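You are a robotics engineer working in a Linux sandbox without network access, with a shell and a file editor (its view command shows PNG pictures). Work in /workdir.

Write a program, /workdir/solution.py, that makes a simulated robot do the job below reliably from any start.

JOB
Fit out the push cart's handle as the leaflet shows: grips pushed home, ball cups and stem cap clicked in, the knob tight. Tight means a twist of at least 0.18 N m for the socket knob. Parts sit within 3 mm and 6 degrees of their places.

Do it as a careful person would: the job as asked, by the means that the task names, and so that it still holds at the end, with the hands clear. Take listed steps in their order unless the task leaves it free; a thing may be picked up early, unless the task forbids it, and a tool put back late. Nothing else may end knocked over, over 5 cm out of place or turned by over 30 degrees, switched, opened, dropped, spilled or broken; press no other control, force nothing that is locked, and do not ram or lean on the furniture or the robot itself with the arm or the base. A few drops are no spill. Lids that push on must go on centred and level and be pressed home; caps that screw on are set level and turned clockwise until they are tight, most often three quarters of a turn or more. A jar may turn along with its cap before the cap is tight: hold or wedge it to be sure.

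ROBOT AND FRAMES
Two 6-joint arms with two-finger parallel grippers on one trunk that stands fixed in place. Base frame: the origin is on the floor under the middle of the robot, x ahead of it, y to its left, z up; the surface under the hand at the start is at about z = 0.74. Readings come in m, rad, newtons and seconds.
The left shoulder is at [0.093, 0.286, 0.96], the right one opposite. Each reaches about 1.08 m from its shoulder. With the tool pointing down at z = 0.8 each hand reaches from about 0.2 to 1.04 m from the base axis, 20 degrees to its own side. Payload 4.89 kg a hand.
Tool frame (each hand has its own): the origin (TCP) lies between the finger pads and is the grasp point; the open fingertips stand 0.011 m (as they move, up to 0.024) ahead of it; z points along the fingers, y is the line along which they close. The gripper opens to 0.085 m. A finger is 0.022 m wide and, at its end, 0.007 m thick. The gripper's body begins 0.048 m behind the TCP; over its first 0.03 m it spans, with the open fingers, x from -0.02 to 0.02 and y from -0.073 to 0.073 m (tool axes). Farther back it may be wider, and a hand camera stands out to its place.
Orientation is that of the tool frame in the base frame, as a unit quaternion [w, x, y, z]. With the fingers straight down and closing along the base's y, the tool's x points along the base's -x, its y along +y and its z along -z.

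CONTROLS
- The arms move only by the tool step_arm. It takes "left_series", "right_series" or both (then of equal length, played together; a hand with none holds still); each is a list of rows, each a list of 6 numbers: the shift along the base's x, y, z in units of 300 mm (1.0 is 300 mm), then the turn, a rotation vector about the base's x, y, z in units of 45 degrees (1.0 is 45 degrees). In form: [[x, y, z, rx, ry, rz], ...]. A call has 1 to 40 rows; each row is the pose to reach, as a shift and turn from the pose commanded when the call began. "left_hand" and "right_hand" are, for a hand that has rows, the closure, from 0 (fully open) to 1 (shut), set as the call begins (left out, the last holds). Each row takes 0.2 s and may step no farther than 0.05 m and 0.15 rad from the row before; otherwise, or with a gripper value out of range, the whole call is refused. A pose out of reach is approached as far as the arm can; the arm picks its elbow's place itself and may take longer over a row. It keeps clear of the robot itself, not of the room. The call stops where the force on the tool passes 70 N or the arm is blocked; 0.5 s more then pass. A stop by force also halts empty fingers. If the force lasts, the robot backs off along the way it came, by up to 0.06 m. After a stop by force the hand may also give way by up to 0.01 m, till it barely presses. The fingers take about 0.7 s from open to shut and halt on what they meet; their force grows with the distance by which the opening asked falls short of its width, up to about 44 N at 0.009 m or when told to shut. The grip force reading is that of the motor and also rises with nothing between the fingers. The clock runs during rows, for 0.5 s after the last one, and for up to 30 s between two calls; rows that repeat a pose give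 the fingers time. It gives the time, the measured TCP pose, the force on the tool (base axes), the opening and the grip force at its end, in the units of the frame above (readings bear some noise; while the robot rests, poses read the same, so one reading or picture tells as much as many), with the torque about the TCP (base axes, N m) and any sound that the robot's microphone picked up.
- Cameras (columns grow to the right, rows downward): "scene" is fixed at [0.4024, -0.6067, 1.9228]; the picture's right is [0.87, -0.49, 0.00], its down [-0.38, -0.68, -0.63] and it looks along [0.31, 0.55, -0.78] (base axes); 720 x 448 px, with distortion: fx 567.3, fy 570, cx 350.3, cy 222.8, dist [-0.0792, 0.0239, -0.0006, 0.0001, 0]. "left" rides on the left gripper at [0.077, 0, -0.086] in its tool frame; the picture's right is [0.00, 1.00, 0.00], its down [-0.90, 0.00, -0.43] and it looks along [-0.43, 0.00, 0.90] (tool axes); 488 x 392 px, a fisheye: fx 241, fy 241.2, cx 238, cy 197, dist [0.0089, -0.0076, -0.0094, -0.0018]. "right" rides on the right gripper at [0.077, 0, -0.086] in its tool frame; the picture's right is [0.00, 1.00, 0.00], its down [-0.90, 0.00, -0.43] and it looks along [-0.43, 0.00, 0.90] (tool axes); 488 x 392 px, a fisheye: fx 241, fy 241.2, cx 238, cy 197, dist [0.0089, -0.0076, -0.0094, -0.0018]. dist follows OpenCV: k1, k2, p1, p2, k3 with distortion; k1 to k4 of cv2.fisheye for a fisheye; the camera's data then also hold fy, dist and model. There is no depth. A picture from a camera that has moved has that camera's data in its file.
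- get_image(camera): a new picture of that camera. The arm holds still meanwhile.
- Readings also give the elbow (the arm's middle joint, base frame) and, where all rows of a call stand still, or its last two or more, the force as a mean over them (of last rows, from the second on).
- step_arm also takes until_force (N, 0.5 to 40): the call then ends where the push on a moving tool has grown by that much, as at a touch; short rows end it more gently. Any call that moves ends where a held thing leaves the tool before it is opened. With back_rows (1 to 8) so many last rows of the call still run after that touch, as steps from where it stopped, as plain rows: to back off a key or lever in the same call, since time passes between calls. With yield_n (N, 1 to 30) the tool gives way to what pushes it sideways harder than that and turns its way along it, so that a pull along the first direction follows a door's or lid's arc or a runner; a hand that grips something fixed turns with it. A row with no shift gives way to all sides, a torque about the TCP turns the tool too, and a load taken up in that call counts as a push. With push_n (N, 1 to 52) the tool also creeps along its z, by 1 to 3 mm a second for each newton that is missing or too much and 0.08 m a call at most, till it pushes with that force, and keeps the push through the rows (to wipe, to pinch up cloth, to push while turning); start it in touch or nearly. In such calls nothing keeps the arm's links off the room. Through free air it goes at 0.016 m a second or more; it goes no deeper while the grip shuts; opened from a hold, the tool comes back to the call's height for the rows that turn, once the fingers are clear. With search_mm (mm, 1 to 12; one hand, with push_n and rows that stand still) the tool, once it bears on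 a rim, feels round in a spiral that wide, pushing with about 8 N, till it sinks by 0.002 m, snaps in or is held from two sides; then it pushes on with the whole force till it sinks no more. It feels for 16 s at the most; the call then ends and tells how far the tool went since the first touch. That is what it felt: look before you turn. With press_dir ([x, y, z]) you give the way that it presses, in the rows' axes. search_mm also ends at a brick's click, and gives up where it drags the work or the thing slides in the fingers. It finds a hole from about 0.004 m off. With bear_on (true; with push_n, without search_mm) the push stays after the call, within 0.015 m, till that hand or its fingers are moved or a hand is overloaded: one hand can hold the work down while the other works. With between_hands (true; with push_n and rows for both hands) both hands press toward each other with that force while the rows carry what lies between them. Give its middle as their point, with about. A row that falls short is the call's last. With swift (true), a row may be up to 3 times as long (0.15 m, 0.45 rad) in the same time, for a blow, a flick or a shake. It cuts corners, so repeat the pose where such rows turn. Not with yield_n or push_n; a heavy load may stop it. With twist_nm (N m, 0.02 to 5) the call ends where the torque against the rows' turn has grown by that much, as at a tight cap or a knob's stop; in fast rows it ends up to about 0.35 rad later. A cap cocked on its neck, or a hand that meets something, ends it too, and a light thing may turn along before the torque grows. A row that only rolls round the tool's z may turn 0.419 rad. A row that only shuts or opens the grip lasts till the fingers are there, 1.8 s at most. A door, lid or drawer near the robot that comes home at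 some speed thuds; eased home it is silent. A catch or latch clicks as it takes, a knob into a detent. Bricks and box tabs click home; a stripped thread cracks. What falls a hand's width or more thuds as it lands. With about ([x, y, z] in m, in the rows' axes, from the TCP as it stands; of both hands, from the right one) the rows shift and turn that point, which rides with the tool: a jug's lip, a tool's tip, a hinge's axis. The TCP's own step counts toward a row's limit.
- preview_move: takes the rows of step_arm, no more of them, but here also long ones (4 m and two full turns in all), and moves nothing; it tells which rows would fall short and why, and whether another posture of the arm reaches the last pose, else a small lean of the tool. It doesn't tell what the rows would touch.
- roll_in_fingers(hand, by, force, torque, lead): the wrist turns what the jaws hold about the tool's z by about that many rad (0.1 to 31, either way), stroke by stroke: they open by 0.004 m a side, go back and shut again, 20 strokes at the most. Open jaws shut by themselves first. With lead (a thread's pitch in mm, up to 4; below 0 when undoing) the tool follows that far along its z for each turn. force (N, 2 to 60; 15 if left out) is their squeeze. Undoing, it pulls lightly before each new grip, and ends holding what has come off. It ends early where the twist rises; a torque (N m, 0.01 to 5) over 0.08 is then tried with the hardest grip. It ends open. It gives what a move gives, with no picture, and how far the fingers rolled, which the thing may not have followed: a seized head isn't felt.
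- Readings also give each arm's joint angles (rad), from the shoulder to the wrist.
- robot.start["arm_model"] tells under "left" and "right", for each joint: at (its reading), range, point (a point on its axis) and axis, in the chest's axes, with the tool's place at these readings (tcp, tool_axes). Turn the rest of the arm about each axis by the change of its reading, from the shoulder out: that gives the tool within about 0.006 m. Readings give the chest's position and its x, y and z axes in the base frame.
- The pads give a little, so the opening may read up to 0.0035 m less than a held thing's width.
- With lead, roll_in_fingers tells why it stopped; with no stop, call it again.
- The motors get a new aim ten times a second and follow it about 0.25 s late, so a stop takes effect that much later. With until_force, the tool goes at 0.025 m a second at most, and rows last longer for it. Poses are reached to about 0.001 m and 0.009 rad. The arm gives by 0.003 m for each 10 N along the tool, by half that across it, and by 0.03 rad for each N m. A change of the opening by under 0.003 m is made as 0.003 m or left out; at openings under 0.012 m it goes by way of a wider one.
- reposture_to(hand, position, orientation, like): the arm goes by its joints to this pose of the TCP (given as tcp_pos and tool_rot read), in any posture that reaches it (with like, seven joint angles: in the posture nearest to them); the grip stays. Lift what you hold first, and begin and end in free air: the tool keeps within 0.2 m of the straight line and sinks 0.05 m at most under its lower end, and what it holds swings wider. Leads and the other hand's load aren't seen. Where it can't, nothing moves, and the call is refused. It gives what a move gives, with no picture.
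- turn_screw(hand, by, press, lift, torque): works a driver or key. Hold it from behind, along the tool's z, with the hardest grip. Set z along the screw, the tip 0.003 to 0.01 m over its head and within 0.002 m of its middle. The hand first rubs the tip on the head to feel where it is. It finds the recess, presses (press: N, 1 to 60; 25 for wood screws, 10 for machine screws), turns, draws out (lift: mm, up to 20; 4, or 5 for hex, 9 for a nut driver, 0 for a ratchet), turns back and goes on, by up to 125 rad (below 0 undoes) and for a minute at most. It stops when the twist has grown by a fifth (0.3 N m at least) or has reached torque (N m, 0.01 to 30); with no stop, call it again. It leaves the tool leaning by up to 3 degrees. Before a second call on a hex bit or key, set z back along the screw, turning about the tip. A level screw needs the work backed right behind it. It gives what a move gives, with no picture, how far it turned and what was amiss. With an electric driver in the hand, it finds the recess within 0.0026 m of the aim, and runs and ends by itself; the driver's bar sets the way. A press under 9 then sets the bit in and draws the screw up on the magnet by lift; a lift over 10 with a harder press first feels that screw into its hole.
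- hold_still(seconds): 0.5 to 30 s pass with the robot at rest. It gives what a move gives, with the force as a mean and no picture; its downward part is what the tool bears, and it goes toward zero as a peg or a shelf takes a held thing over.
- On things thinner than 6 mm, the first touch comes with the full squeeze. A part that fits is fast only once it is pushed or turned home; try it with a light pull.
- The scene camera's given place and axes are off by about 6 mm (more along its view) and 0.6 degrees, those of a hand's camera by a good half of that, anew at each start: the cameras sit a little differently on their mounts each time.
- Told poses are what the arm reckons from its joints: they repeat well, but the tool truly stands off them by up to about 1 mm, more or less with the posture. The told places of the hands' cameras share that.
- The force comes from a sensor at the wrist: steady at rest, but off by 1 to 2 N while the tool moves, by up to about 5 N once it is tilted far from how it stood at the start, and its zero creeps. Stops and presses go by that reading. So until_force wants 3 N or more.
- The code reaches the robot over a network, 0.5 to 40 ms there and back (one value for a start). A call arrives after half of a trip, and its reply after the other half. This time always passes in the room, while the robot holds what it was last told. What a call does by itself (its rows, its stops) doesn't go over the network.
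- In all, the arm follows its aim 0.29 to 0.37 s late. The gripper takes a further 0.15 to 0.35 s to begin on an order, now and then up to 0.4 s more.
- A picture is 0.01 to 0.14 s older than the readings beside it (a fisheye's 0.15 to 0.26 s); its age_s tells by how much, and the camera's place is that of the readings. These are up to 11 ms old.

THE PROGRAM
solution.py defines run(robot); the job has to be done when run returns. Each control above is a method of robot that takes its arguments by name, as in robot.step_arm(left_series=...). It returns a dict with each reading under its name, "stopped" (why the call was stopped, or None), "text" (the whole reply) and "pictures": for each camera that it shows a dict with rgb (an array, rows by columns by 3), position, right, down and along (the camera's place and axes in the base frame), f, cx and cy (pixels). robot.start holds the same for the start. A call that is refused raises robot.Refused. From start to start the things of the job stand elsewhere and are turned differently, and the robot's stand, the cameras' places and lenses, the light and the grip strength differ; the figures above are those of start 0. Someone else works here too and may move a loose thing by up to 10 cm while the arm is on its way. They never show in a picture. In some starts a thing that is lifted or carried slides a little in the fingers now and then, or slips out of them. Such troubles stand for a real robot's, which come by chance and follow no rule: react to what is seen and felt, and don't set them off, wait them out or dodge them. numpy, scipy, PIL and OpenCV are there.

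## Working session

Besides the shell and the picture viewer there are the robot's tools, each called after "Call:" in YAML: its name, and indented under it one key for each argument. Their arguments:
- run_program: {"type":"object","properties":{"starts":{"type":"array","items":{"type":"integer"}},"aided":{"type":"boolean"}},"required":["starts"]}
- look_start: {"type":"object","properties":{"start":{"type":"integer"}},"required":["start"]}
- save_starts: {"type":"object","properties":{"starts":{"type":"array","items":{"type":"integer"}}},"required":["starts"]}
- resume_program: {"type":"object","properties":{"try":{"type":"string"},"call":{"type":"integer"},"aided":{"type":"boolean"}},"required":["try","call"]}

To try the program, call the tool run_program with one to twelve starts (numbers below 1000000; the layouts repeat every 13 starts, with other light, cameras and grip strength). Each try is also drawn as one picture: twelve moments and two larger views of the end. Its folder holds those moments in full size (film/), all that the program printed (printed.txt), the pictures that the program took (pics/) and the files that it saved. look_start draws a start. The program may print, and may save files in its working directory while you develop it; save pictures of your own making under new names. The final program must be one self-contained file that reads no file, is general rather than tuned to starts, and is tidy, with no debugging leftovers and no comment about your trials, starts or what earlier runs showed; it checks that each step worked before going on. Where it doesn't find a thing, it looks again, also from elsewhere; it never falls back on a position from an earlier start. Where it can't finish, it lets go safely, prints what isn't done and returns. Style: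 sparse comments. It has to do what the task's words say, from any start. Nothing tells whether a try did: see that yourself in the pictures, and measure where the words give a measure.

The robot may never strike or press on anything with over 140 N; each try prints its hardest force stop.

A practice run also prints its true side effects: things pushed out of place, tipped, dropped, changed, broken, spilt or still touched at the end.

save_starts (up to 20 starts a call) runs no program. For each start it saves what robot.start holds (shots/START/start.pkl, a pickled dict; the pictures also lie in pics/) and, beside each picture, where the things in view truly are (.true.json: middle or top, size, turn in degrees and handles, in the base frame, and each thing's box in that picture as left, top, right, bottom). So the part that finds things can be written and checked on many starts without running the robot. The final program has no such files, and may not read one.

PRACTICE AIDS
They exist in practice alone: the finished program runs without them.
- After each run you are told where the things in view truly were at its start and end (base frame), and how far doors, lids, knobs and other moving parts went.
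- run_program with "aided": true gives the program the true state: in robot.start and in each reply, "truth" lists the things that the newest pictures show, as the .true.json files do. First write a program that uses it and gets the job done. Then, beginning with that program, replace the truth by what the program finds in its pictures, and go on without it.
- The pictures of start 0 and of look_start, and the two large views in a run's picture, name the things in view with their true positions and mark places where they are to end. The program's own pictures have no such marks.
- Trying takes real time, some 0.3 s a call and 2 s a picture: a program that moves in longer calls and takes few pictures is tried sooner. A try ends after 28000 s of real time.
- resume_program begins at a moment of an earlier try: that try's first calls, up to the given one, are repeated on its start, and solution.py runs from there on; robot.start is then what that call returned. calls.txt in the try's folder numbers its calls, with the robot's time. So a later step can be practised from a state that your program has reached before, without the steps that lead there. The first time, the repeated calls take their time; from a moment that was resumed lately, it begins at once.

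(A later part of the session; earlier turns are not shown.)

```bash
cd /workdir && cat p3_vision.py
```

```text
# ---------------------------------------------------------------- vision

_TILT = np.arcsin(0.4301)
MOUNT = frame([0.0767, 0, -0.0862], np.array([[0, -np.cos(_TILT), -np.sin(_TILT)], [1, 0, 0],
                                              [0, -np.sin(_TILT), np.cos(_TILT)]]))
WOOD_TINT = np.array([0.17, -0.28])


def ramp(value, low, high):
    return np.clip((value - low) / (high - low), 0, 1)


def contour(world, piece, eye):
    """Those of a convex piece's points that form its outline as seen from the eye."""
    rays = world[piece] - eye
    ahead = unit(rays.mean(0))
    side = unit(np.cross(ahead, [0.6, 0.7, 0.1]))
    flat = rays @ np.c_[side, np.cross(ahead, side)] / np.maximum(rays @ ahead, 1e-3)[:, None]
    return piece[cv2.convexHull(flat.astype(np.float32), returnPoints=False)[:, 0]]


class Eye:
    """What is learnt about a hand's camera: how it sits on its mount, and its colour cast."""

    def __init__(self):
        self.seat = np.zeros(6)
        self.cast = None


class View:
    def __init__(self, picture, eye, opening):
        self.eye, self.opening = eye, opening
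        self.rgb = np.asarray(picture["rgb"], np.float32)
        self.focal = np.array([picture["f"], picture.get("fy", picture["f"])])
        self.centre = np.array([picture["cx"], picture["cy"]])
        self.lens = np.asarray(picture["dist"], float)
        axes = np.array([picture["right"], picture["down"], picture["along"]], float).T
        self.told = frame(picture["position"], Rotation.from_matrix(axes).as_matrix())
        self.tool = self.told @ inv(MOUNT)
        level = np.log(cv2.GaussianBlur(self.rgb, (0, 0), 0.7) + 6)
        self.light = level[..., 1]
        self.tint = level[..., [0, 2]] - level[..., 1:2]
        self.fingers = finger_shape(opening)
        self._maps, self._open = {}, None

    def camera(self, seat=None):
        return self.told @ nudged(np.eye(4), self.eye.seat if seat is None else seat)

    def project(self, points, camera=None):
        camera = self.camera() if camera is None else camera
        local = (np.asarray(points) - camera[:3, 3]) @ camera[:3, :3]
        off = np.hypot(local[..., 0], local[..., 1]) + 1e-12
        angle = np.arctan2(off, local[..., 2])
        square = np.minimum(angle, 1.25) ** 2
        k = self.lens
        bent = angle * (1 + square * (k[0] + square * (k[1] + square * (k[2] + square * k[3]))))
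        return local[..., :2] * (bent / off)[..., None] * self.focal + self.centre

    def pixels(self):
        return np.dstack(np.meshgrid(*map(np.arange, self.light.shape[::-1])))

    def rays(self, pixels):
        """The directions in which pixels look, leaving out the slight distortion."""
        off = (pixels - self.centre) / self.focal
        angle = norm(off, axis=1, keepdims=True)
        return np.c_[unit(off) * np.sin(angle), np.cos(angle)] @ self.camera()[:3, :3].T

    def sample(self, image, pixels, order=1):
        return map_coordinates(image, [pixels[..., 1], pixels[..., 0]], order=order, mode="nearest")

    def framed(self, pixels, margin=5):
        height, width = self.light.shape
        return ((pixels > margin) & (pixels < np.array([width, height]) - 1 - margin)).all(-1) \
            & (norm((pixels - self.centre) / self.focal, axis=-1) < 1.02)

    def cover(self, things, margin):
        """True where the picture shows one of the things, each a shape with its pose."""
        mask = np.zeros(self.light.shape, np.uint8)
        eye = self.camera()[:3, 3]
        for shape, pose in things:
            world = carry(pose, shape.points)
            for piece in shape.pieces:
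                loop = world[contour(world, piece, eye)]
                edges = loop[:, None] + np.arange(6)[:, None] / 6 * (np.roll(loop, -1, 0) - loop)[:, None]
                cv2.fillPoly(mask, [(self.project(edges.reshape(-1, 3)) * 16).round().astype(np.int32)], 1, shift=4)
        return cv2.dilate(mask, np.ones((2 * margin + 1, 2 * margin + 1))) > 0

    def open_sight(self):
        """1 where the picture shows the room, 0 where it shows the gripper or nothing."""
        if self._open is None:
            self._open = (self.framed(self.pixels(), 1) & ~self.cover([(self.fingers, self.tool)], 3)).astype(np.float32)
        return self._open

    def visible(self, points, blockers):
        pixels = self.project(points)
        seen = self.framed(pixels) & (self.sample(self.open_sight(), pixels, 0) > 0)
        for shape, pose in blockers:
            seen &= ~shape.pierced(pose, self.camera()[:3, 3], points)
        return seen

    def filling(self, shape, pose, blockers=()):
        """The share of a thing that should be in sight, and how much of that has its colour."""
        points = carry(pose, shape.core)
        seen = self.visible(points, blockers)
        like = self.sample(self.likeness(shape.colour), self.project(points))
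        return seen.mean(), like[seen].sum() / max(seen.sum(), 1)

    def learn_cast(self):
        seen = (self.open_sight() > 0) & (self.light > np.percentile(self.light, 50))
        tint = self.tint[seen]
        tint = tint[(tint[:, 0] - tint[:, 1] > 0.28) & (tint[:, 0] > 0)]
        self.eye.cast = np.median(tint, 0) - WOOD_TINT

    def likeness(self, colour):
        """How much each pixel has a part's colour, from 0 to 1."""
        if colour not in self._maps:
            red, blue = np.moveaxis(self.tint - self.eye.cast, -1, 0)
            neutral = ramp(red - blue, 0.33, 0.15) * ramp(red - blue, -0.4, -0.25) * ramp(abs(red + blue), 0.5, 0.3)
            wood = ramp(abs(red - blue - 0.45), 0.22, 0.15) * ramp(abs(red + blue + 0.11), 0.25, 0.15) \
                * ramp(self.light, 2.8, 3.3)
            brighter = self.light - np.median(self.light[wood > 0.5]) if (wood > 0.5).any() else 0
            if colour == "wood":
                found = wood
            elif colour == "grey":
                found = neutral
            elif colour == "dark":
                found = np.maximum(neutral * ramp(brighter, 0.6, 0.35),
                                   ramp(brighter, -0.9, -1.5) * ramp(np.hypot(red, blue), 0.6, 0.4))
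            elif colour == "white":
                found = ramp(red - blue, 0.40, 0.25) * ramp(abs(red + blue), 0.5, 0.3) * ramp(brighter, -0.1, 0.3)
            elif colour == "red":
                found = ramp(red, 0.22, 0.45) * ramp(red + 1.3 * blue, -0.05, 0.15)
            elif colour == "green":
                found = ramp(-red, 0.0, 0.22) * ramp(-blue, 0.03, 0.2)
            elif colour == "blue":
                found = ramp(blue - red, 0.1, 0.38)
            elif colour == "orange":
                found = ramp(red - blue, 0.8, 1.1) * ramp(red + 0.35 * blue, 0.0, 0.12) * ramp(red + 1.1 * blue, 0.0, -0.15)
            else:
                found = ramp(-blue, 0.45, 0.8) * ramp(red + 0.3 * blue, 0.2, 0.08) * ramp(red, -0.1, 0.05)
            self._maps[colour] = found.astype(np.float32)
        return self._maps[colour]

    def bench_map(self, image, z, cell, low, high):
        """The image as seen from straight above, laid on the level plane z; rows run along x."""
        x, y = np.meshgrid(np.arange(low[0], high[0], cell), np.arange(low[1], high[1], cell), indexing="ij")
        pixels = self.project(np.dstack([x, y, np.full_like(x, z)])).astype(np.float32)
        return cv2.remap(image, pixels[..., 0], pixels[..., 1], cv2.INTER_LINEAR)


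class Outline:
    """Points on the edges that a posed shape should show in a view, and the edge strength across each."""

    STEP = 0.25

    def __init__(self, view, shape, pose, blockers=(), spacing=2.5):
        self.view, self.shape = view, shape
        eye = view.camera()[:3, 3]
        world = carry(pose, shape.points)
        loops = [(contour(world, piece, eye), k) for k, piece in enumerate(shape.pieces)]
        for rim in shape.rims:
            spokes = world[rim] - world[rim].mean(0)
            facing = unit(np.cross(spokes, np.roll(spokes, -1, 0)).sum(0))
            if facing @ unit(eye - world[rim].mean(0)) > 0.15:
                loops.append((rim, -1))
        pixels = view.project(world)
        columns = [self._walk(loop, pixels, spacing, owner) for loop, owner in loops]
        first, second, share, sense, owner = np.hstack([np.zeros((5, 0))] + columns)
        self.first, self.second, self.share = first.astype(int), second.astype(int), share[:, None]
        self.total = len(share)
        points = self.points(world)
        self.pixels = view.project(points)
        along = unit(view.project(points + 1e-3 * (world[self.second] - world[self.first])) - self.pixels)
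        self.normals = sense[:, None] * np.c_[along[:, 1], -along[:, 0]]
        self.outer = owner >= 0
        short = 1 - 2 * MM / norm(points - eye, axis=1)
        keep = ~shape.pierced(pose, eye, points, np.where(self.outer, np.inf, short), owner)
        self.total = keep.sum()
        keep &= view.framed(self.pixels)
        for other, place in list(blockers) + [(view.fingers, view.tool)]:
            keep &= ~other.pierced(place, eye, points, short)
        for name in ("first", "second", "share", "pixels", "normals", "outer"):
            setattr(self, name, getattr(self, name)[keep])

    @staticmethod
    def _walk(loop, pixels, spacing, owner):
        after = np.roll(loop, -1)
        a, b = pixels[loop], pixels[after]
        marks = np.r_[0, np.cumsum(norm(b - a, axis=1) + 1e-9)]
        count = int(np.clip(marks[-1] / spacing, 8, 200))
        place = np.interp((np.arange(count) + 0.5) / count * marks[-1], marks, np.arange(len(marks)))
        edge = place.astype(int)
        sense = np.sign((a[:, 0] * b[:, 1] - a[:, 1] * b[:, 0]).sum())
        return np.array([loop[edge], after[edge], place - edge, np.full(count, sense), np.full(count, owner)])

    def points(self, world):
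        return world[self.first] * (1 - self.share) + world[self.second] * self.share

    def offsets(self, world, camera=None):
        return ((self.view.project(self.points(world), camera) - self.pixels) * self.normals).sum(1)

    def scan(self, reach):
        self.span = np.arange(-reach - 3, reach + 3.01, self.STEP)
        line = self.pixels[:, None] + self.span[None, :, None] * self.normals[:, None]
        side = 0.7 * self.normals[:, None, ::-1] * [1, -1]
        profile = np.dstack([sum(self.view.sample(self.view.rgb[..., c], line + k * side) for k in (-1, 0, 1)) / 3
                             for c in range(3)])
        self.slope = norm(gaussian_filter1d(profile, 2.6, axis=1, order=1), axis=2) / self.STEP
        contrast = self.slope / (gaussian_filter1d(profile.mean(2), 6, axis=1) + 25)
        self.strength = contrast / (contrast + 0.12)
        self.merit = self.strength - 0.7 * gaussian_filter1d(self.strength, 8, axis=1)
        if self.shape.colour:
            like = self.view.sample(self.view.likeness(self.shape.colour), line)
            fall = -gaussian_filter1d(like, 5, axis=1, order=1) / self.STEP
            self.merit = self.merit + self.outer[:, None] * np.clip(fall, -0.1, 0.3)
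        return self

    def merit_at(self, offsets):
        column = np.clip(np.round((offsets - self.span[0]) / self.STEP).astype(int), 0, len(self.span) - 1)
        return self.merit[np.arange(len(self.pixels)), column].sum(-1)

    def snap(self, around, window):
        """The nearest clear edge to each point: its offset, and a weight that is 0 where there is none."""
        slope, rows = self.slope, np.arange(len(self.pixels))
        peak = np.zeros(slope.shape, bool)
        peak[:, 1:-1] = (slope[:, 1:-1] >= slope[:, :-2]) & (slope[:, 1:-1] > slope[:, 2:])
        away = (self.span - around[:, None]) / window
        worth = peak * self.strength * np.exp(-away ** 2) * (abs(away) < 1) * (self.strength > 0.2)
        best = np.clip(worth.argmax(1), 1, slope.shape[1] - 2)
        left, top, right = slope[rows, best - 1], slope[rows, best], slope[rows, best + 1]
        fine = np.clip((left - right) / (2 * (left - 2 * top + right) - 1e-9), -1, 1)
        return self.span[best] + fine * self.STEP, (worth[rows, best] > 0) * self.strength[rows, best]


def fit_pose(views, shape, pose, freedom, sweep=(), blockers=(), held=False, slack=0.0):
    """Fits a pose to the views' edges. freedom lists steps (shift, turn) of one standard deviation each;
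    sweep gives, for the first few, how many of them to search to either side. A held thing's pose and
    steps are in the tool's frame. slack is how many pixels the views may be off from one another.
    Returns the pose and the share of the visible outline that was found."""
    freedom = np.array(freedom, float)
    amount, drift = np.zeros(len(freedom)), np.zeros(2 * len(views))

    def placed(view, x):
        moved = nudged(pose, x @ freedom)
        return view.tool @ moved if held else moved

    def offsets(lines, x):
        return [line.offsets(carry(placed(line.view, x), shape.points)) for line in lines]

    support = 0.0
    for width, window in ((np.array(sweep, float), 2.0), (np.array(sweep, float) / 5, 1.5), (np.zeros(0), 1.2)):
        lines = [Outline(view, shape, placed(view, amount), blockers) for view in views]
        lines = [line for line in lines if len(line.pixels) > 5]
        if sum(len(line.pixels) for line in lines) < 0.2 * sum(line.total for line in lines) or not lines:
            return pose, 0.0
        rates = [np.array(column).T * 10 for column in
                 zip(*[offsets(lines, amount + 0.1 * step) for step in np.eye(len(freedom))])]
        extent = np.array([max(np.percentile(abs(rate[:, k]), 90) for rate in rates) for k in range(len(width))]) * width
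        for line in lines:
            line.scan(min(np.ceil(norm(extent)), 40) + 2)
        jump = np.zeros(len(freedom))
        if len(width):
            most = int(12000 ** (1 / len(width)) / 2)
            grid = np.array(list(itertools.product(*[np.linspace(-w, w, 2 * int(np.clip(e / 0.7, 1, most)) + 1)
                                                     for w, e in zip(width, extent)])))
            merit = sum(line.merit_at(grid @ rate[:, :len(width)].T) for line, rate in zip(lines, rates))
            jump[:len(width)] = grid[merit.argmax()]
        drifts = [slack * np.kron([view is line.view for view in views], line.normals) for line in lines]
        marks = [line.snap(rate @ jump + off @ drift, window) for line, rate, off in zip(lines, rates, drifts)]
        target, weight = (np.concatenate(column) for column in zip(*marks))
        # The last unknown: blur makes a whole outline look a little too wide or too narrow.
        rate = np.c_[np.vstack(rates), np.vstack(drifts), 0.3 * np.concatenate([line.outer for line in lines])]
        jump = np.r_[jump, drift, 0]
        loose = np.r_[1 / np.maximum(np.array(sweep, float), 1), np.ones(len(jump) - len(sweep))]
        for _ in range(6):
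            trust = weight / (1 + ((rate @ jump - target) / 0.6) ** 2)
            jump = np.linalg.solve(rate.T @ (trust[:, None] * rate) + np.diag(loose ** 2),
                                   rate.T @ (trust * target) - loose ** 2 * np.r_[amount, 0 * drift, 0])
        amount, drift = amount + jump[:len(amount)], jump[len(amount):-1]
        support = np.mean((weight > 0) & (abs(rate @ jump - target) < 0.8))
    return nudged(pose, amount @ freedom), support


def steps(pivot=(0, 0, 0), **sizes):
    """Steps for fit_pose by axis name: x, y, z in mm; rx, ry, rz in degrees about a pivot off the origin."""
    names = ["x", "y", "z", "rx", "ry", "rz"]
    rows = [np.eye(6)[names.index(name)] * size * (DEG if name[0] == "r" else MM) for name, size in sizes.items()]
    return [np.r_[row[:3] + np.cross(pivot, row[3:]), row[3:]] for row in rows]
```

```bash
cd /workdir && cat p4_finding.py p5_hands.py
```

```text
# ---------------------------------------------------------------- finding things

AREA_LOW, AREA_HIGH = np.array([0.5, -0.5]), np.array([1.2, 0.75])


def evidence(views, colour, levels, cell, low, high, known=()):
    """For each level, a plan of the share of the views that show that colour there."""
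    free = [view.open_sight() * ~view.cover(known, 2) for view in views]
    layers = [np.dstack([sight, sight * view.likeness(colour)]) for view, sight in zip(views, free)]
    sums = [sum(view.bench_map(layer, z, cell, low, high) for view, layer in zip(views, layers)) for z in levels]
    return [total[..., 1] / np.maximum(total[..., 0], 1) for total in sums]


def spot(views, shape, rest, period, known=(), low=AREA_LOW, high=AREA_HIGH, cell=2 * MM, most=6):
    """Rough poses of a thing, turned about the vertical from its pose at rest, the likeliest first."""
    heights = carry(rest, shape.points[shape.pieces[0]])[:, 2]
    levels = heights.min() + np.array([0.5, 0.9]) * np.ptp(heights)
    half = int(norm(carry(rest, shape.points)[:, :2], axis=1).max() / cell) + 7
    plans = evidence(views, shape.colour, levels, cell, low - half * cell, high + half * cell, known)
    grid = np.indices((2 * half + 1, 2 * half + 1)).reshape(2, -1).T * cell - half * cell
    cuts = [shape.distances(rest, np.c_[grid, np.full(len(grid), z)]).reshape(2 * half + 1, -1) for z in levels]
    masks = [(ramp(cut, cell / 2, -cell / 2), ramp(abs(cut - 7 * MM), 5 * MM, 3 * MM)) for cut in cuts]
    kernels = [(inside / inside.sum() - around / around.sum()).astype(np.float32) for inside, around in masks]
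    yaws = np.arange(0, period, min(3.0 / half, 12 * DEG)) if period else [0.0]
    spins = [cv2.getRotationMatrix2D((half, half), yaw / DEG, 1) for yaw in yaws]
    best, which = np.full(plans[0].shape, -1.0), np.zeros(plans[0].shape)
    for yaw, spin in zip(yaws, spins):
        score = sum(cv2.filter2D(plan, -1, cv2.warpAffine(kernel, spin, kernel.shape), borderType=cv2.BORDER_CONSTANT)
                    for plan, kernel in zip(plans, kernels)) / 2
        which[score > best], best = yaw, np.maximum(best, score)
    best, which = best[half:-half, half:-half], which[half:-half, half:-half]
    peaks = np.argwhere((best == maximum_filter(best, 11)) & (best > 0.2))
    peaks = sorted(peaks, key=lambda peak: -best[tuple(peak)])[:most]
    return [(frame([*(low + peak * cell), 0], yaw=which[tuple(peak)]) @ rest, best[tuple(peak)]) for peak in peaks]


def turned_to_hook(views, pose, blockers):
    """The drink holder's pose, turned to where the views show its hook; and how clearly they do."""
    def merit(view, turned):
        line = Outline(view, HOOK, turned, blockers)
        free = norm((line.points(carry(turned, HOOK.points)) - turned[:3, 3])[:, :2], axis=1) > 40 * MM
        return line.scan(1).merit[free][:, abs(line.span) < 1.1].max(1).sum() / line.total if free.any() else 0.0

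    poses = [pose @ frame(yaw=angle * DEG) for angle in range(0, 360, 4)]
    merits = [np.mean([merit(view, turned) for view in views]) for turned in poses]
    return poses[np.argmax(merits)], max(merits)


def refine(views, kind, pose, blockers, sweep=8):
    """Fits a loose part's pose to the nearest views that show it; also returns how well it fits, from 0 to 1."""
    views = sorted((view for view in views if view.filling(kind.shape, pose, blockers)[0] > 0.4),
                   key=lambda view: norm(view.camera()[:3, 3] - pose[:3, 3]))[:3]
    if kind in PEGS and pose[2, 2] > 0.9:
        blockers = [*blockers, (SUNK, frame([*pose[:2, 3], BENCH]))]
    if not views:
        return pose, 0.0
    standing = pose[2, 2] > 0.95
    turns = {"rz": 1.0} if kind.period or not standing else {}
    leans = {"rx": 2.0, "ry": 2.0} if kind is TEES and standing else {}
    freedom = steps(pose[:3, :3] @ kind.shape.middle, x=1, y=1, **turns, z=0.15, **leans)
    reach = (sweep, sweep) + ((36 if kind is KNOBS else sweep),) * len(turns)
    pose, support = fit_pose(views, kind.shape, pose, freedom, reach, blockers)
    if kind is HOLDERS and standing:
        turned, merit = turned_to_hook(views, pose, blockers)
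        if merit > 0.2:
            pose, support = fit_pose(views, kind.shape, turned, freedom, (1, 1, 3), blockers)
    coloured = np.median([view.filling(kind.shape, pose, blockers)[1] for view in views])
    return pose, support * max(coloured, ramp(support, 0.55, 0.95))


def find(views, kind, known, low, high, count=1):
    """The poses of up to count parts of a kind that stand between two corners and are none of the known things."""
    rough = spot(views, kind.shape, frame((BENCH + kind.rest * MM) * UP), kind.period * DEG, known, low, high,
                 most=count + 5)
    fitted = [(*refine(views, kind, pose, known), score) for pose, score in rough]
    found = []
    for pose, quality, score in sorted(fitted, key=lambda entry: -entry[1] - entry[2]):
        if quality > 0.3 and quality + score > 0.8 and all(norm(pose[:3, 3] - other[:3, 3]) > 0.02 for other in found):
            found.append(pose)
    return found[:count]


class Traces:
    """Where a view shows a colour in front of the bench or a known thing, as far as these have another colour."""

    def __init__(self, view, colour, known, bench):
        self.view, self.eye = view, view.camera()[:3, 3]
        coarse = view.pixels()[::2, ::2]
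        rays, things = view.rays(coarse.reshape(-1, 2)), known + [bench]
        depths = np.array([shape.struck(pose, self.eye, rays) for shape, pose in things])
        alike = np.array([shape.colour in (colour, "mixed") or (colour, shape.colour) == ("dark", "grey") for shape, _ in things])
        depth = np.where(alike[depths.argmin(0)] | np.isinf(depths.min(0)), 0, depths.min(0)).reshape(coarse.shape[:2])
        self.depth = np.kron(minimum_filter(depth, 3), np.ones((2, 2)))[:len(view.light), :view.light.shape[1]] * view.open_sight()
        self.image = gaussian_filter(view.likeness(colour) * (self.depth > 0), 1)

    def at(self, points, pixels):
        """The colour's strength at points, and whether the view can tell."""
        told = norm(points - self.eye, axis=-1) < self.view.sample(self.depth, pixels, 0) + 2 * MM
        return self.view.sample(self.image, pixels) * told, told


def gaps(points, known):
    """How far each point is from the bench or a known thing."""
    return np.min([points[:, 2] - BENCH] + [shape.distances(pose, points, 0.04) for shape, pose in known], 0)


def leads(views, kind, known, bench, low, high):
    """Places between two corners where a part may stand or lie, the likeliest first."""
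    grid = np.stack(np.meshgrid(*map(np.arange, [*low, BENCH], [*high, DECK + 0.06], [3 * MM] * 3), indexing="ij"), -1)
    shown, told = np.sum([Traces(view, kind.shape.colour, known, bench).at(grid, view.project(grid)) for view in views], 0)
    solid = (shown / (told + 0.5)) ** 3
    gap = gaps(grid[solid > 0.01], known)
    solid[solid > 0.01] *= (gap > 0) & (gap < max(kind.width, 12) * MM)
    filled = gaussian_filter(solid, max(kind.width / 15, 1), mode="constant")
    peaks = (filled == maximum_filter(filled, 15)) & (filled > 0.015)
    rough = spot(views, kind.shape, frame((BENCH + kind.rest * MM) * UP), kind.period * DEG, known, low, high)
    standing = sorted((refine(views, kind, pose, known) for pose, _ in rough), key=lambda fit: -fit[1])
    return [carry(pose, kind.shape.middle) for pose, quality in standing[:2] if quality > 0.35] \
        + list(grid[peaks][np.argsort(-filled[peaks])][:4])


def tumbled(views, kind, known, bench, place):
    """Rough poses, in any attitude, in which a part near a place covers just the pixels of its colour."""
    shape, random = kind.shape, np.random.default_rng(0)
    pieces = 1 if kind in (BRUSHES, PENCILS) else None
    inner = random.permutation(shape.skin(2 * MM, pieces))[:70]
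    corners = shape.points[np.concatenate(shape.pieces[:pieces])]
    points = np.vstack([inner, corners[::len(corners) // 80 + 1]]) - inner.mean(0)
    traces = [Traces(view, shape.colour, known, bench) for view in views]
    compass = circle(1, 0, count=14)[:, :2]

    def match(trace, world):
        pixels = trace.view.project(world)
        ends = np.take_along_axis(pixels, (pixels @ compass.T).argmax(-2)[..., None], -2)
        shown, told = trace.at(world[..., :len(inner), :], pixels[..., :len(inner), :])
        around = sum(trace.view.sample(trace.image, ends + out * compass).mean(-1) for out in (2, 5))
        return (shown + 0.35 * ~told).mean(-1) - 0.3 * around

    leans = [(0, 0), (180, 0)] + ([(90, roll) for roll in range(0, 360, 90)] if kind.keyed else [(45, 0), (90, 0), (135, 0)])
    axes = Rotation.from_euler("ZYZ", [(yaw, *lean) for yaw in range(0, 360, 30) for lean in leans], degrees=True).as_matrix()
    count, places = len(axes), np.tile(place, (len(axes), 1))
    for step, spread in enumerate(np.geomspace(1.2, 0.04, 28)):
        jolts = random.normal(size=(count, 16, 6)) * np.repeat([8 * MM, 22 * DEG * (step > 2)], 3) * spread
        jolts[:, 0] = 0
        axes = turn(jolts[..., 3:].reshape(-1, 3)).reshape(count, -1, 3, 3) @ axes[:, None]
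        places = places[:, None] + jolts[..., :3]
        world = places[:, :, None] + points @ axes.swapaxes(2, 3)
        scores = np.mean([match(trace, world) for trace in traces], 0) - 30 * np.maximum(BENCH - world[..., 2].min(-1), 0)
        axes, places, scores = (column[np.arange(count), scores.argmax(1)] for column in (axes, places, scores))
    found, axis = [], 0 if kind is GRIPS else 2
    for k in np.argsort(-scores):
        if all(axes[k][:, axis] @ other[:3, axis] < 0.94 or kind.keyed and axes[k][:, 0] @ other[:3, 0] < 0.9 for other in found):
            found.append(frame(places[k] - axes[k] @ inner.mean(0), axes[k]))
            log("  rough", places[k], round(tilt_of(found[-1])), round(scores[k], 2)) if len(found) < 7 else 0
    return found[:1 if kind is BALLS else 6]


def lead_shown(views, pose, known):
    """How clearly a dark dot shows at a pencil's tip; a middling value where that is hidden."""
    tip, marks = carry(pose, np.outer(np.arange(80, 92), UP) * MM), []
    for view in views:
        if view.visible(tip, known).all():
            spots = view.project(tip)[:, None] + circle(1, 0, count=6)[:, :2]
            around = np.percentile(view.sample(view.light, spots[:, :, None] + circle(4.5, 0)[:, :2]), 15, axis=-1)
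            marks.append((around - view.sample(view.light, spots)).max())
    return np.mean(marks) if marks else 0.12


def at_rest(views, kind, pose, known):
    """A fitted pose, lowered onto what bears the part; its symmetries are settled by the way it stands."""
    excess = tilt_of(pose) - {TEES: 86, PENCILS: 90, BRUSHES: 89}.get(kind, np.inf)
    if abs(excess) < 6:
        pose = pivoted(pose, excess * DEG * unit(np.cross(pose[:3, 2], UP)), kind.shape.middle)
    skin = carry(pose, kind.shape.skin(2 * MM))
    pose = shifted(pose, -min(max(gaps(skin, known).min(), 0), skin[:, 2].min() - BENCH) * UP)
    if kind is BALLS:
        return frame(pose[:3, 3])
    if kind is GRIPS:
        side = unit(np.cross(UP, pose[:3, 0]))
        return frame(pose[:3, 3], np.c_[pose[:3, 0], side, np.cross(pose[:3, 0], side)])
    if kind is PENCILS:
        log("  lead", [round(lead_shown(views, way, known), 2) for way in (pose, pose @ frame(74 * MM * UP, DOWN))])
        return max(pose, pose @ frame(74 * MM * UP, DOWN), key=lambda way: lead_shown(views, way, known))
    return pose


def fit_anyhow(views, kind, known, bench, place, guesses=()):
    """The pose of a part that stands or lies near a place, from close views; None if it is not there."""
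    shape, best = kind.shape, (25, None)
    rough = spot(views, shape, frame((BENCH + kind.rest * MM) * UP), kind.period * DEG, known, place[:2] - 0.04, place[:2] + 0.04)
    standing = [refine(views, kind, pose, known)[0] for pose, _ in rough[:2]]
    for index, pose in enumerate(standing * 2 + list(guesses) + tumbled(views, kind, known, bench, place)):
        free = dict(z=1, rx=3, ry=3, rz=3) if index >= len(standing) else {}
        blockers = known + [(SUNK, frame([*pose[:2, 3], BENCH]))] * bool(kind in PEGS and tilt_of(pose) < 25)
        for sweep in ((3,) * min(2 + len(free), 5), (1.5, 1.5), (1.5, 1.5)):
            pose, support = fit_pose(views, shape, pose, steps(pose[:3, :3] @ shape.middle, x=1, y=1, **free), sweep, blockers, slack=1.0)
        coloured = max(view.filling(shape, pose, blockers)[1] for view in views)
        length = sum(len(Outline(view, shape, pose, blockers).pixels) for view in views)
        merit = (support - 0.4) * length * min(coloured + 0.3, 1) * (1 if free else 1.1)
        gap = gaps(carry(pose, shape.skin(2 * MM)), known).min()
        log("  anyhow", carry(pose, shape.middle), round(tilt_of(pose)), round(support, 2), round(coloured, 2), length, round(merit), round(gap * 1e3))
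        if support > 0.55 and coloured > 0.3 and gap < 5 * MM and merit > best[0]:
            best = (merit, pose)
    return None if best[1] is None else at_rest(views, kind, best[1], known)


def refit_held(view, kind, held, blockers):
    """A part's pose in the tool, which is kept close to held unless it has clearly slid; and how well it fits."""
    shape = sleeve(view.opening / (kind.width * MM)) if kind is GRIPS else kind.shape
    pivot = held[:3, :3] @ kind.hold * MM
    rest = {"rx": 0.5 if kind is TEES else 0.2, **({"rz": 0.3} if kind.period else {})}

    def fitted(start, sweep, **sizes):
        return fit_pose([view], shape, start, steps(pivot, **sizes, **rest), sweep, blockers, held=True)

    def settled(start):
        return fitted(start, (3,), y=0.5, x=0.25, z=0.12, ry=0.8 if kind is TEES else 0.1)

    best = settled(held)
    if kind in PEGS:
        ways = [UP, -UP, -view.tool[2, :3]]
        rivals = [lambda: max((settled(shifted(held, way * far * MM)) for way in ways for far in range(3, 16, 2)),
                              key=lambda fit: fit[1])]
    else:
        rivals = [lambda: fitted(held, (15, 2), z=1, y=0.5, x=0.2, ry=0.1),
                  lambda: fitted(held, (11, 11, 9), x=1, z=1, ry=1.5, y=0.5)]
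    for rival in rivals:
        if best[1] < 0.78:
            slid = rival()
            best = slid if slid[1] > best[1] + 0.14 else best
    return best


def rack_under(poses, margin, height):
    """The wooden block that a row of parts stands in."""
    first, last = max(itertools.combinations(poses, 2), key=lambda pair: norm(pair[0][:3, 3] - pair[1][:3, 3]))
    x, y = (last - first)[:2, 3] / MM
    return (Shape([slab(-margin, np.hypot(x, y) + margin, -margin, margin, 0, height)]),
            frame([*first[:2, 3], BENCH], yaw=np.arctan2(y, x)))


def spot_bench_corner(views):
    """Where the bench's near edge and its right end meet."""
    cell = 4 * MM
    wood = evidence(views, "wood", [BENCH], cell, AREA_LOW, AREA_HIGH)[0]
    rows, columns = wood.shape
    shares = (wood[:, columns // 6:-columns // 6].mean(1), wood[rows // 6:rows // 2].mean(0))
    return AREA_LOW + cell * np.array([np.argmax(share > 0.55) for share in shares])


def spot_leaflet(views, known):
    """What to keep out of: the space behind the foot of the leaflet, which leans back."""
    cell, low = 4 * MM, np.array([0.9, AREA_LOW[1]])
    paper = (evidence(views, "white", [BENCH], cell, low, AREA_HIGH, known)[0] > 0.7).astype(np.uint8)
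    patches = cv2.findContours(paper, cv2.RETR_EXTERNAL, cv2.CHAIN_APPROX_SIMPLE)[0]
    feet = [(cv2.convexHull(patch)[:, 0, ::-1] * cell + low) / MM for patch in patches if cv2.contourArea(patch) > 150]
    feet = [np.c_[foot, np.zeros(len(foot))] for foot in feet]
    return [(Shape([np.vstack([foot, foot + [150, 0, 300], foot + [300, 0, 0]])], [], "mixed"), frame(BENCH * UP))
            for foot in feet]


def calibrate(views, guess):
    """Finds the camera's seat and the console's pose together, from one hand's views of the console."""
    eye = views[0].eye
    spread = np.r_[[3 * MM] * 3, [0.4 * DEG] * 3, 0.05, 0.05, 0.7 * MM, 0.001, 0.001, 0.2]
    freedom = steps(x=1, y=1, rz=0.3, z=3, rx=0.4, ry=0.4)
    alone = [fit_pose([view], CONSOLE, guess, freedom, (18, 18, 12)) for view in views]
    good = [(view, pose) for view, (pose, support) in zip(views, alone) if support > 0.35]
    if len(good) < 3:
        return None, np.inf
    views, poses = zip(*good)
    state = np.r_[eye.seat, np.zeros(6)] / spread
    for window in (1.5, 2.0, 1.2):
        lines = [Outline(view, CONSOLE, pose, spacing=2).scan(2) for view, pose in zip(views, poses)]
        marks = [line.snap(np.zeros(len(line.pixels)), window) for line in lines]

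        def misfit(x):
            world = carry(nudged(guess, (x * spread)[6:]), CONSOLE.points)
            return np.concatenate([(line.offsets(world, line.view.camera((x * spread)[:6])) - target)
                                   * np.sqrt(weight) * np.where(line.outer, 0.4, 1.0)
                                   for line, (target, weight) in zip(lines, marks)] + [x])

        state = least_squares(misfit, state, loss="soft_l1", f_scale=0.4, max_nfev=15).x
        eye.seat = (state * spread)[:6]
        poses = [nudged(guess, (state * spread)[6:])] * len(views)
    errors = misfit(state)[:-12]
    return poses[0], np.median(abs(errors[errors != 0]))



# ---------------------------------------------------------------- the arms

DOWN = np.diag([-1.0, 1.0, -1.0])
OPEN = 0.085
GIVE = 0.6 * MM          # per newton


class Trouble(Exception):
    """A step did not go as planned."""


class DeadEnd(Exception):
    """Trying again will not help."""


def pointing(yaw, pitch=0.0):
    """Tool axes with the fingers down, closing across the heading yaw and swung toward it by pitch."""
    return turn(yaw * UP) @ turn([0, -pitch, 0]) @ DOWN


@dataclass
class Posture:
    bearing: float           # of the arm's plane
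    stretch: float           # from the shoulder to the wrist
    roll: float
    fold: float              # 1 where the wrist's axes line up
    joints: np.ndarray       # points in the wrist's housings


class Hand:
    def __init__(self, rig, side):
        self.rig, self.side = rig, side
        self.sign = 1 if side == "left" else -1
        self.base = np.array(rig.reply["chest position"]) + rig.reply["arm_model"][side]["point"][0]
        self.home = frame([0.62, 0.42 * self.sign + 0.04, 1.0], pointing(0))
        self.eye = Eye()
        self.bias = np.zeros(6)
        self.part = self.held = None

    def reading(self, name):
        return np.array(self.rig.reply[f"{self.side}_{name}"], float)

    @property
    def told(self):
        return frame(self.reading("tcp_pos"), Rotation.from_quat(np.roll(self.reading("tool_rot"), -1)).as_matrix())

    @property
    def tool(self):
        return nudged(self.told, self.bias)

    @property
    def width(self):
        return float(self.reading("gripper_width"))

    def look(self):
        reply = self.rig.call("get_image", camera=self.side)
        view = View(reply["pictures"][self.side], self.eye, self.width)
        self.bias = between(self.told, view.tool)
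        if self.eye.cast is None:
            view.learn_cast()
        return view

    def posture(self, pose):
        wrist = pose[:3, 3] - 0.242 * pose[:3, 2] - self.base
        bearing = np.arctan2(wrist[1], wrist[0]) + self.sign * np.arcsin(0.134 / max(norm(wrist[:2]), 0.134))
        side = heading(bearing + np.pi / 2)
        link = unit(np.cross(pose[:3, 2], side))
        joints = wrist + np.array([0 * link, -0.1 * link] + [self.sign * out * side - 0.1 * link for out in (0.067, 0.134)])
        roll = np.arctan2(-pose[:3, 0] @ np.cross(link, pose[:3, 2]), -pose[:3, 0] @ link)
        return Posture(bearing, norm(joints[-1]), roll, abs(pose[:3, 2] @ side), self.base + joints)

    def reaches(self, pose):
        posture = self.posture(pose)
        return 0.25 < posture.stretch < 0.803 and abs(posture.roll) < 2.8 and posture.fold < 0.9

    def _spread(self, pose):
        """A pose as position, lean from straight down, and yaw counted the way that the wrist can turn."""
        lean = swing(-UP, pose[:3, 2])
        posture = self.posture(pose)
        wound = posture.bearing + posture.roll
        return np.r_[pose[:3, 3], lean, wound + wrap(yaw_of(turn(-lean) @ pose[:3, :3] @ DOWN) - wound)]

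    def line(self, start, end, stride):
        """Poses from start, which is left out, to end."""
        a, b = self._spread(start), self._spread(end)
        count = int(max(norm(b[:3] - a[:3]) / stride, (norm(b[3:6] - a[3:6]) + abs(b[6] - a[6])) / 0.135)) + 1
        return [frame(row[:3], turn(row[3:6]) @ pointing(row[6])) for row in np.linspace(a, b, count + 1)[1:]]

    def order(self, poses, opening=None, start=None):
        start = self.tool if start is None else start
        rows = [(between(start, pose) / np.repeat([0.3, np.pi / 4], 3)).tolist() for pose in poses]
        order = {f"{self.side}_series": rows}
        if opening is not None:
            order[f"{self.side}_hand"] = float(np.clip(1 - opening / OPEN, 0, 1))
        return order

    def play(self, poses, opening=None, start=None, **options):
        """Runs through the poses, a row each; returns why the arm was stopped, if it was.
        Rows count from the last aim; where the tool is held away from that, give it as start."""
        start = self.tool if start is None else start
        while poses:
            count = min([40, len(poses)] + [k for k, pose in enumerate(poses) if norm(between(start, pose)[3:]) > 2.6])
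            stopped = self.rig.call("step_arm", **self.order(poses[:count], opening, start), **options)["stopped"]
            if stopped and "left the tool" in stopped:
                raise Trouble("the part left the fingers")
            if stopped:
                return stopped
            start, poses = poses[count - 1], poses[count:]
        return None

    def move(self, *goals, opening=None, stride=0.04, rest=0):
        """Goes through free air by way of the goals."""
        poses, last = [], self.tool
        for goal in goals:
            if norm(between(last, goal)) > 1e-5:
                poses += poses[-1:] + self.line(last, goal, stride)
            last = goal
        self.follow((poses or [last]) + [last] * rest, opening)

    def follow(self, poses, opening=None):
        stopped = self.play(poses, opening)
        miss = between(self.tool, poses[-1])
        if stopped or norm(miss[:3]) > 0.015 or norm(miss[3:]) > 0.1:
            raise Trouble(f"the {self.side} arm did not arrive: {stopped or 'it fell short'}")

    def settle(self, goal):
        """Takes out what is left of the error after a move."""
        for _ in range(2):
            if norm(between(self.tool, goal)[:3]) > 0.5 * MM:
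                self.move(goal)

    def feel(self, goal, force, stride=5 * MM):
        """Goes to the goal, or until it touches; returns whether it did touch."""
        return bool(self.play(self.line(self.tool, goal, stride), until_force=force))

    def push(self, way, force, far=0.0):
        """Pushes until the force is met, at most far and as much as the arm gives; returns whether it was met."""
        return self.feel(shifted(self.tool, way * (far + (force + 4) * GIVE)), force, 3 * MM)

    def search(self, way, radius_mm):
        self.play([self.tool] * 2, push_n=10, press_dir=way.tolist(), search_mm=radius_mm)
        self.push(way, 4, 5 * MM)

    def jaws(self, opening):
        self.play([self.tool], opening)

    def grips(self, kind):
        """Whether the opening is that of a part; foam gives, and a fallen part may be held where it is slimmer."""
        least = {GRIPS: 20, TEES: 2, BRUSHES: 9, TUBES: 27, CAPS: 11, CUPS: 19, KNOBS: 19}.get(kind, kind.width - 2.8)
        return least < self.width / MM < kind.width + 2.8


class Rig:
    def __init__(self, robot):
        self.robot, self.reply = robot, robot.start
        self.hands = [Hand(self, "left"), Hand(self, "right")]
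        self.snaps = 0

    def call(self, name, **arguments):
        try:
            self.reply = {**self.reply, **getattr(self.robot, name)(**arguments)}
        except self.robot.Refused as refusal:
            raise Trouble(f"{name} was refused: {refusal}") from refusal
        self.snaps += any(line.startswith("heard") and "snap" in line for line in self.reply["text"].splitlines())
        return self.reply

    def move_both(self, goals):
        lines = [hand.line(hand.tool, goal, 0.04) for hand, goal in zip(self.hands, goals)]
        count = max(map(len, lines)) + 2
        lines = [[hand.tool] + line + line[-1:] * (count - len(line)) for hand, line in zip(self.hands, lines)]
        for k in range(0, count, 20):
            orders = [hand.order(line[k + 1:k + 21], OPEN, line[k]) for hand, line in zip(self.hands, lines)]
            if self.call("step_arm", **orders[0], **orders[1])["stopped"]:
                raise Trouble(f"the arms were stopped: {self.reply['stopped']}")
```

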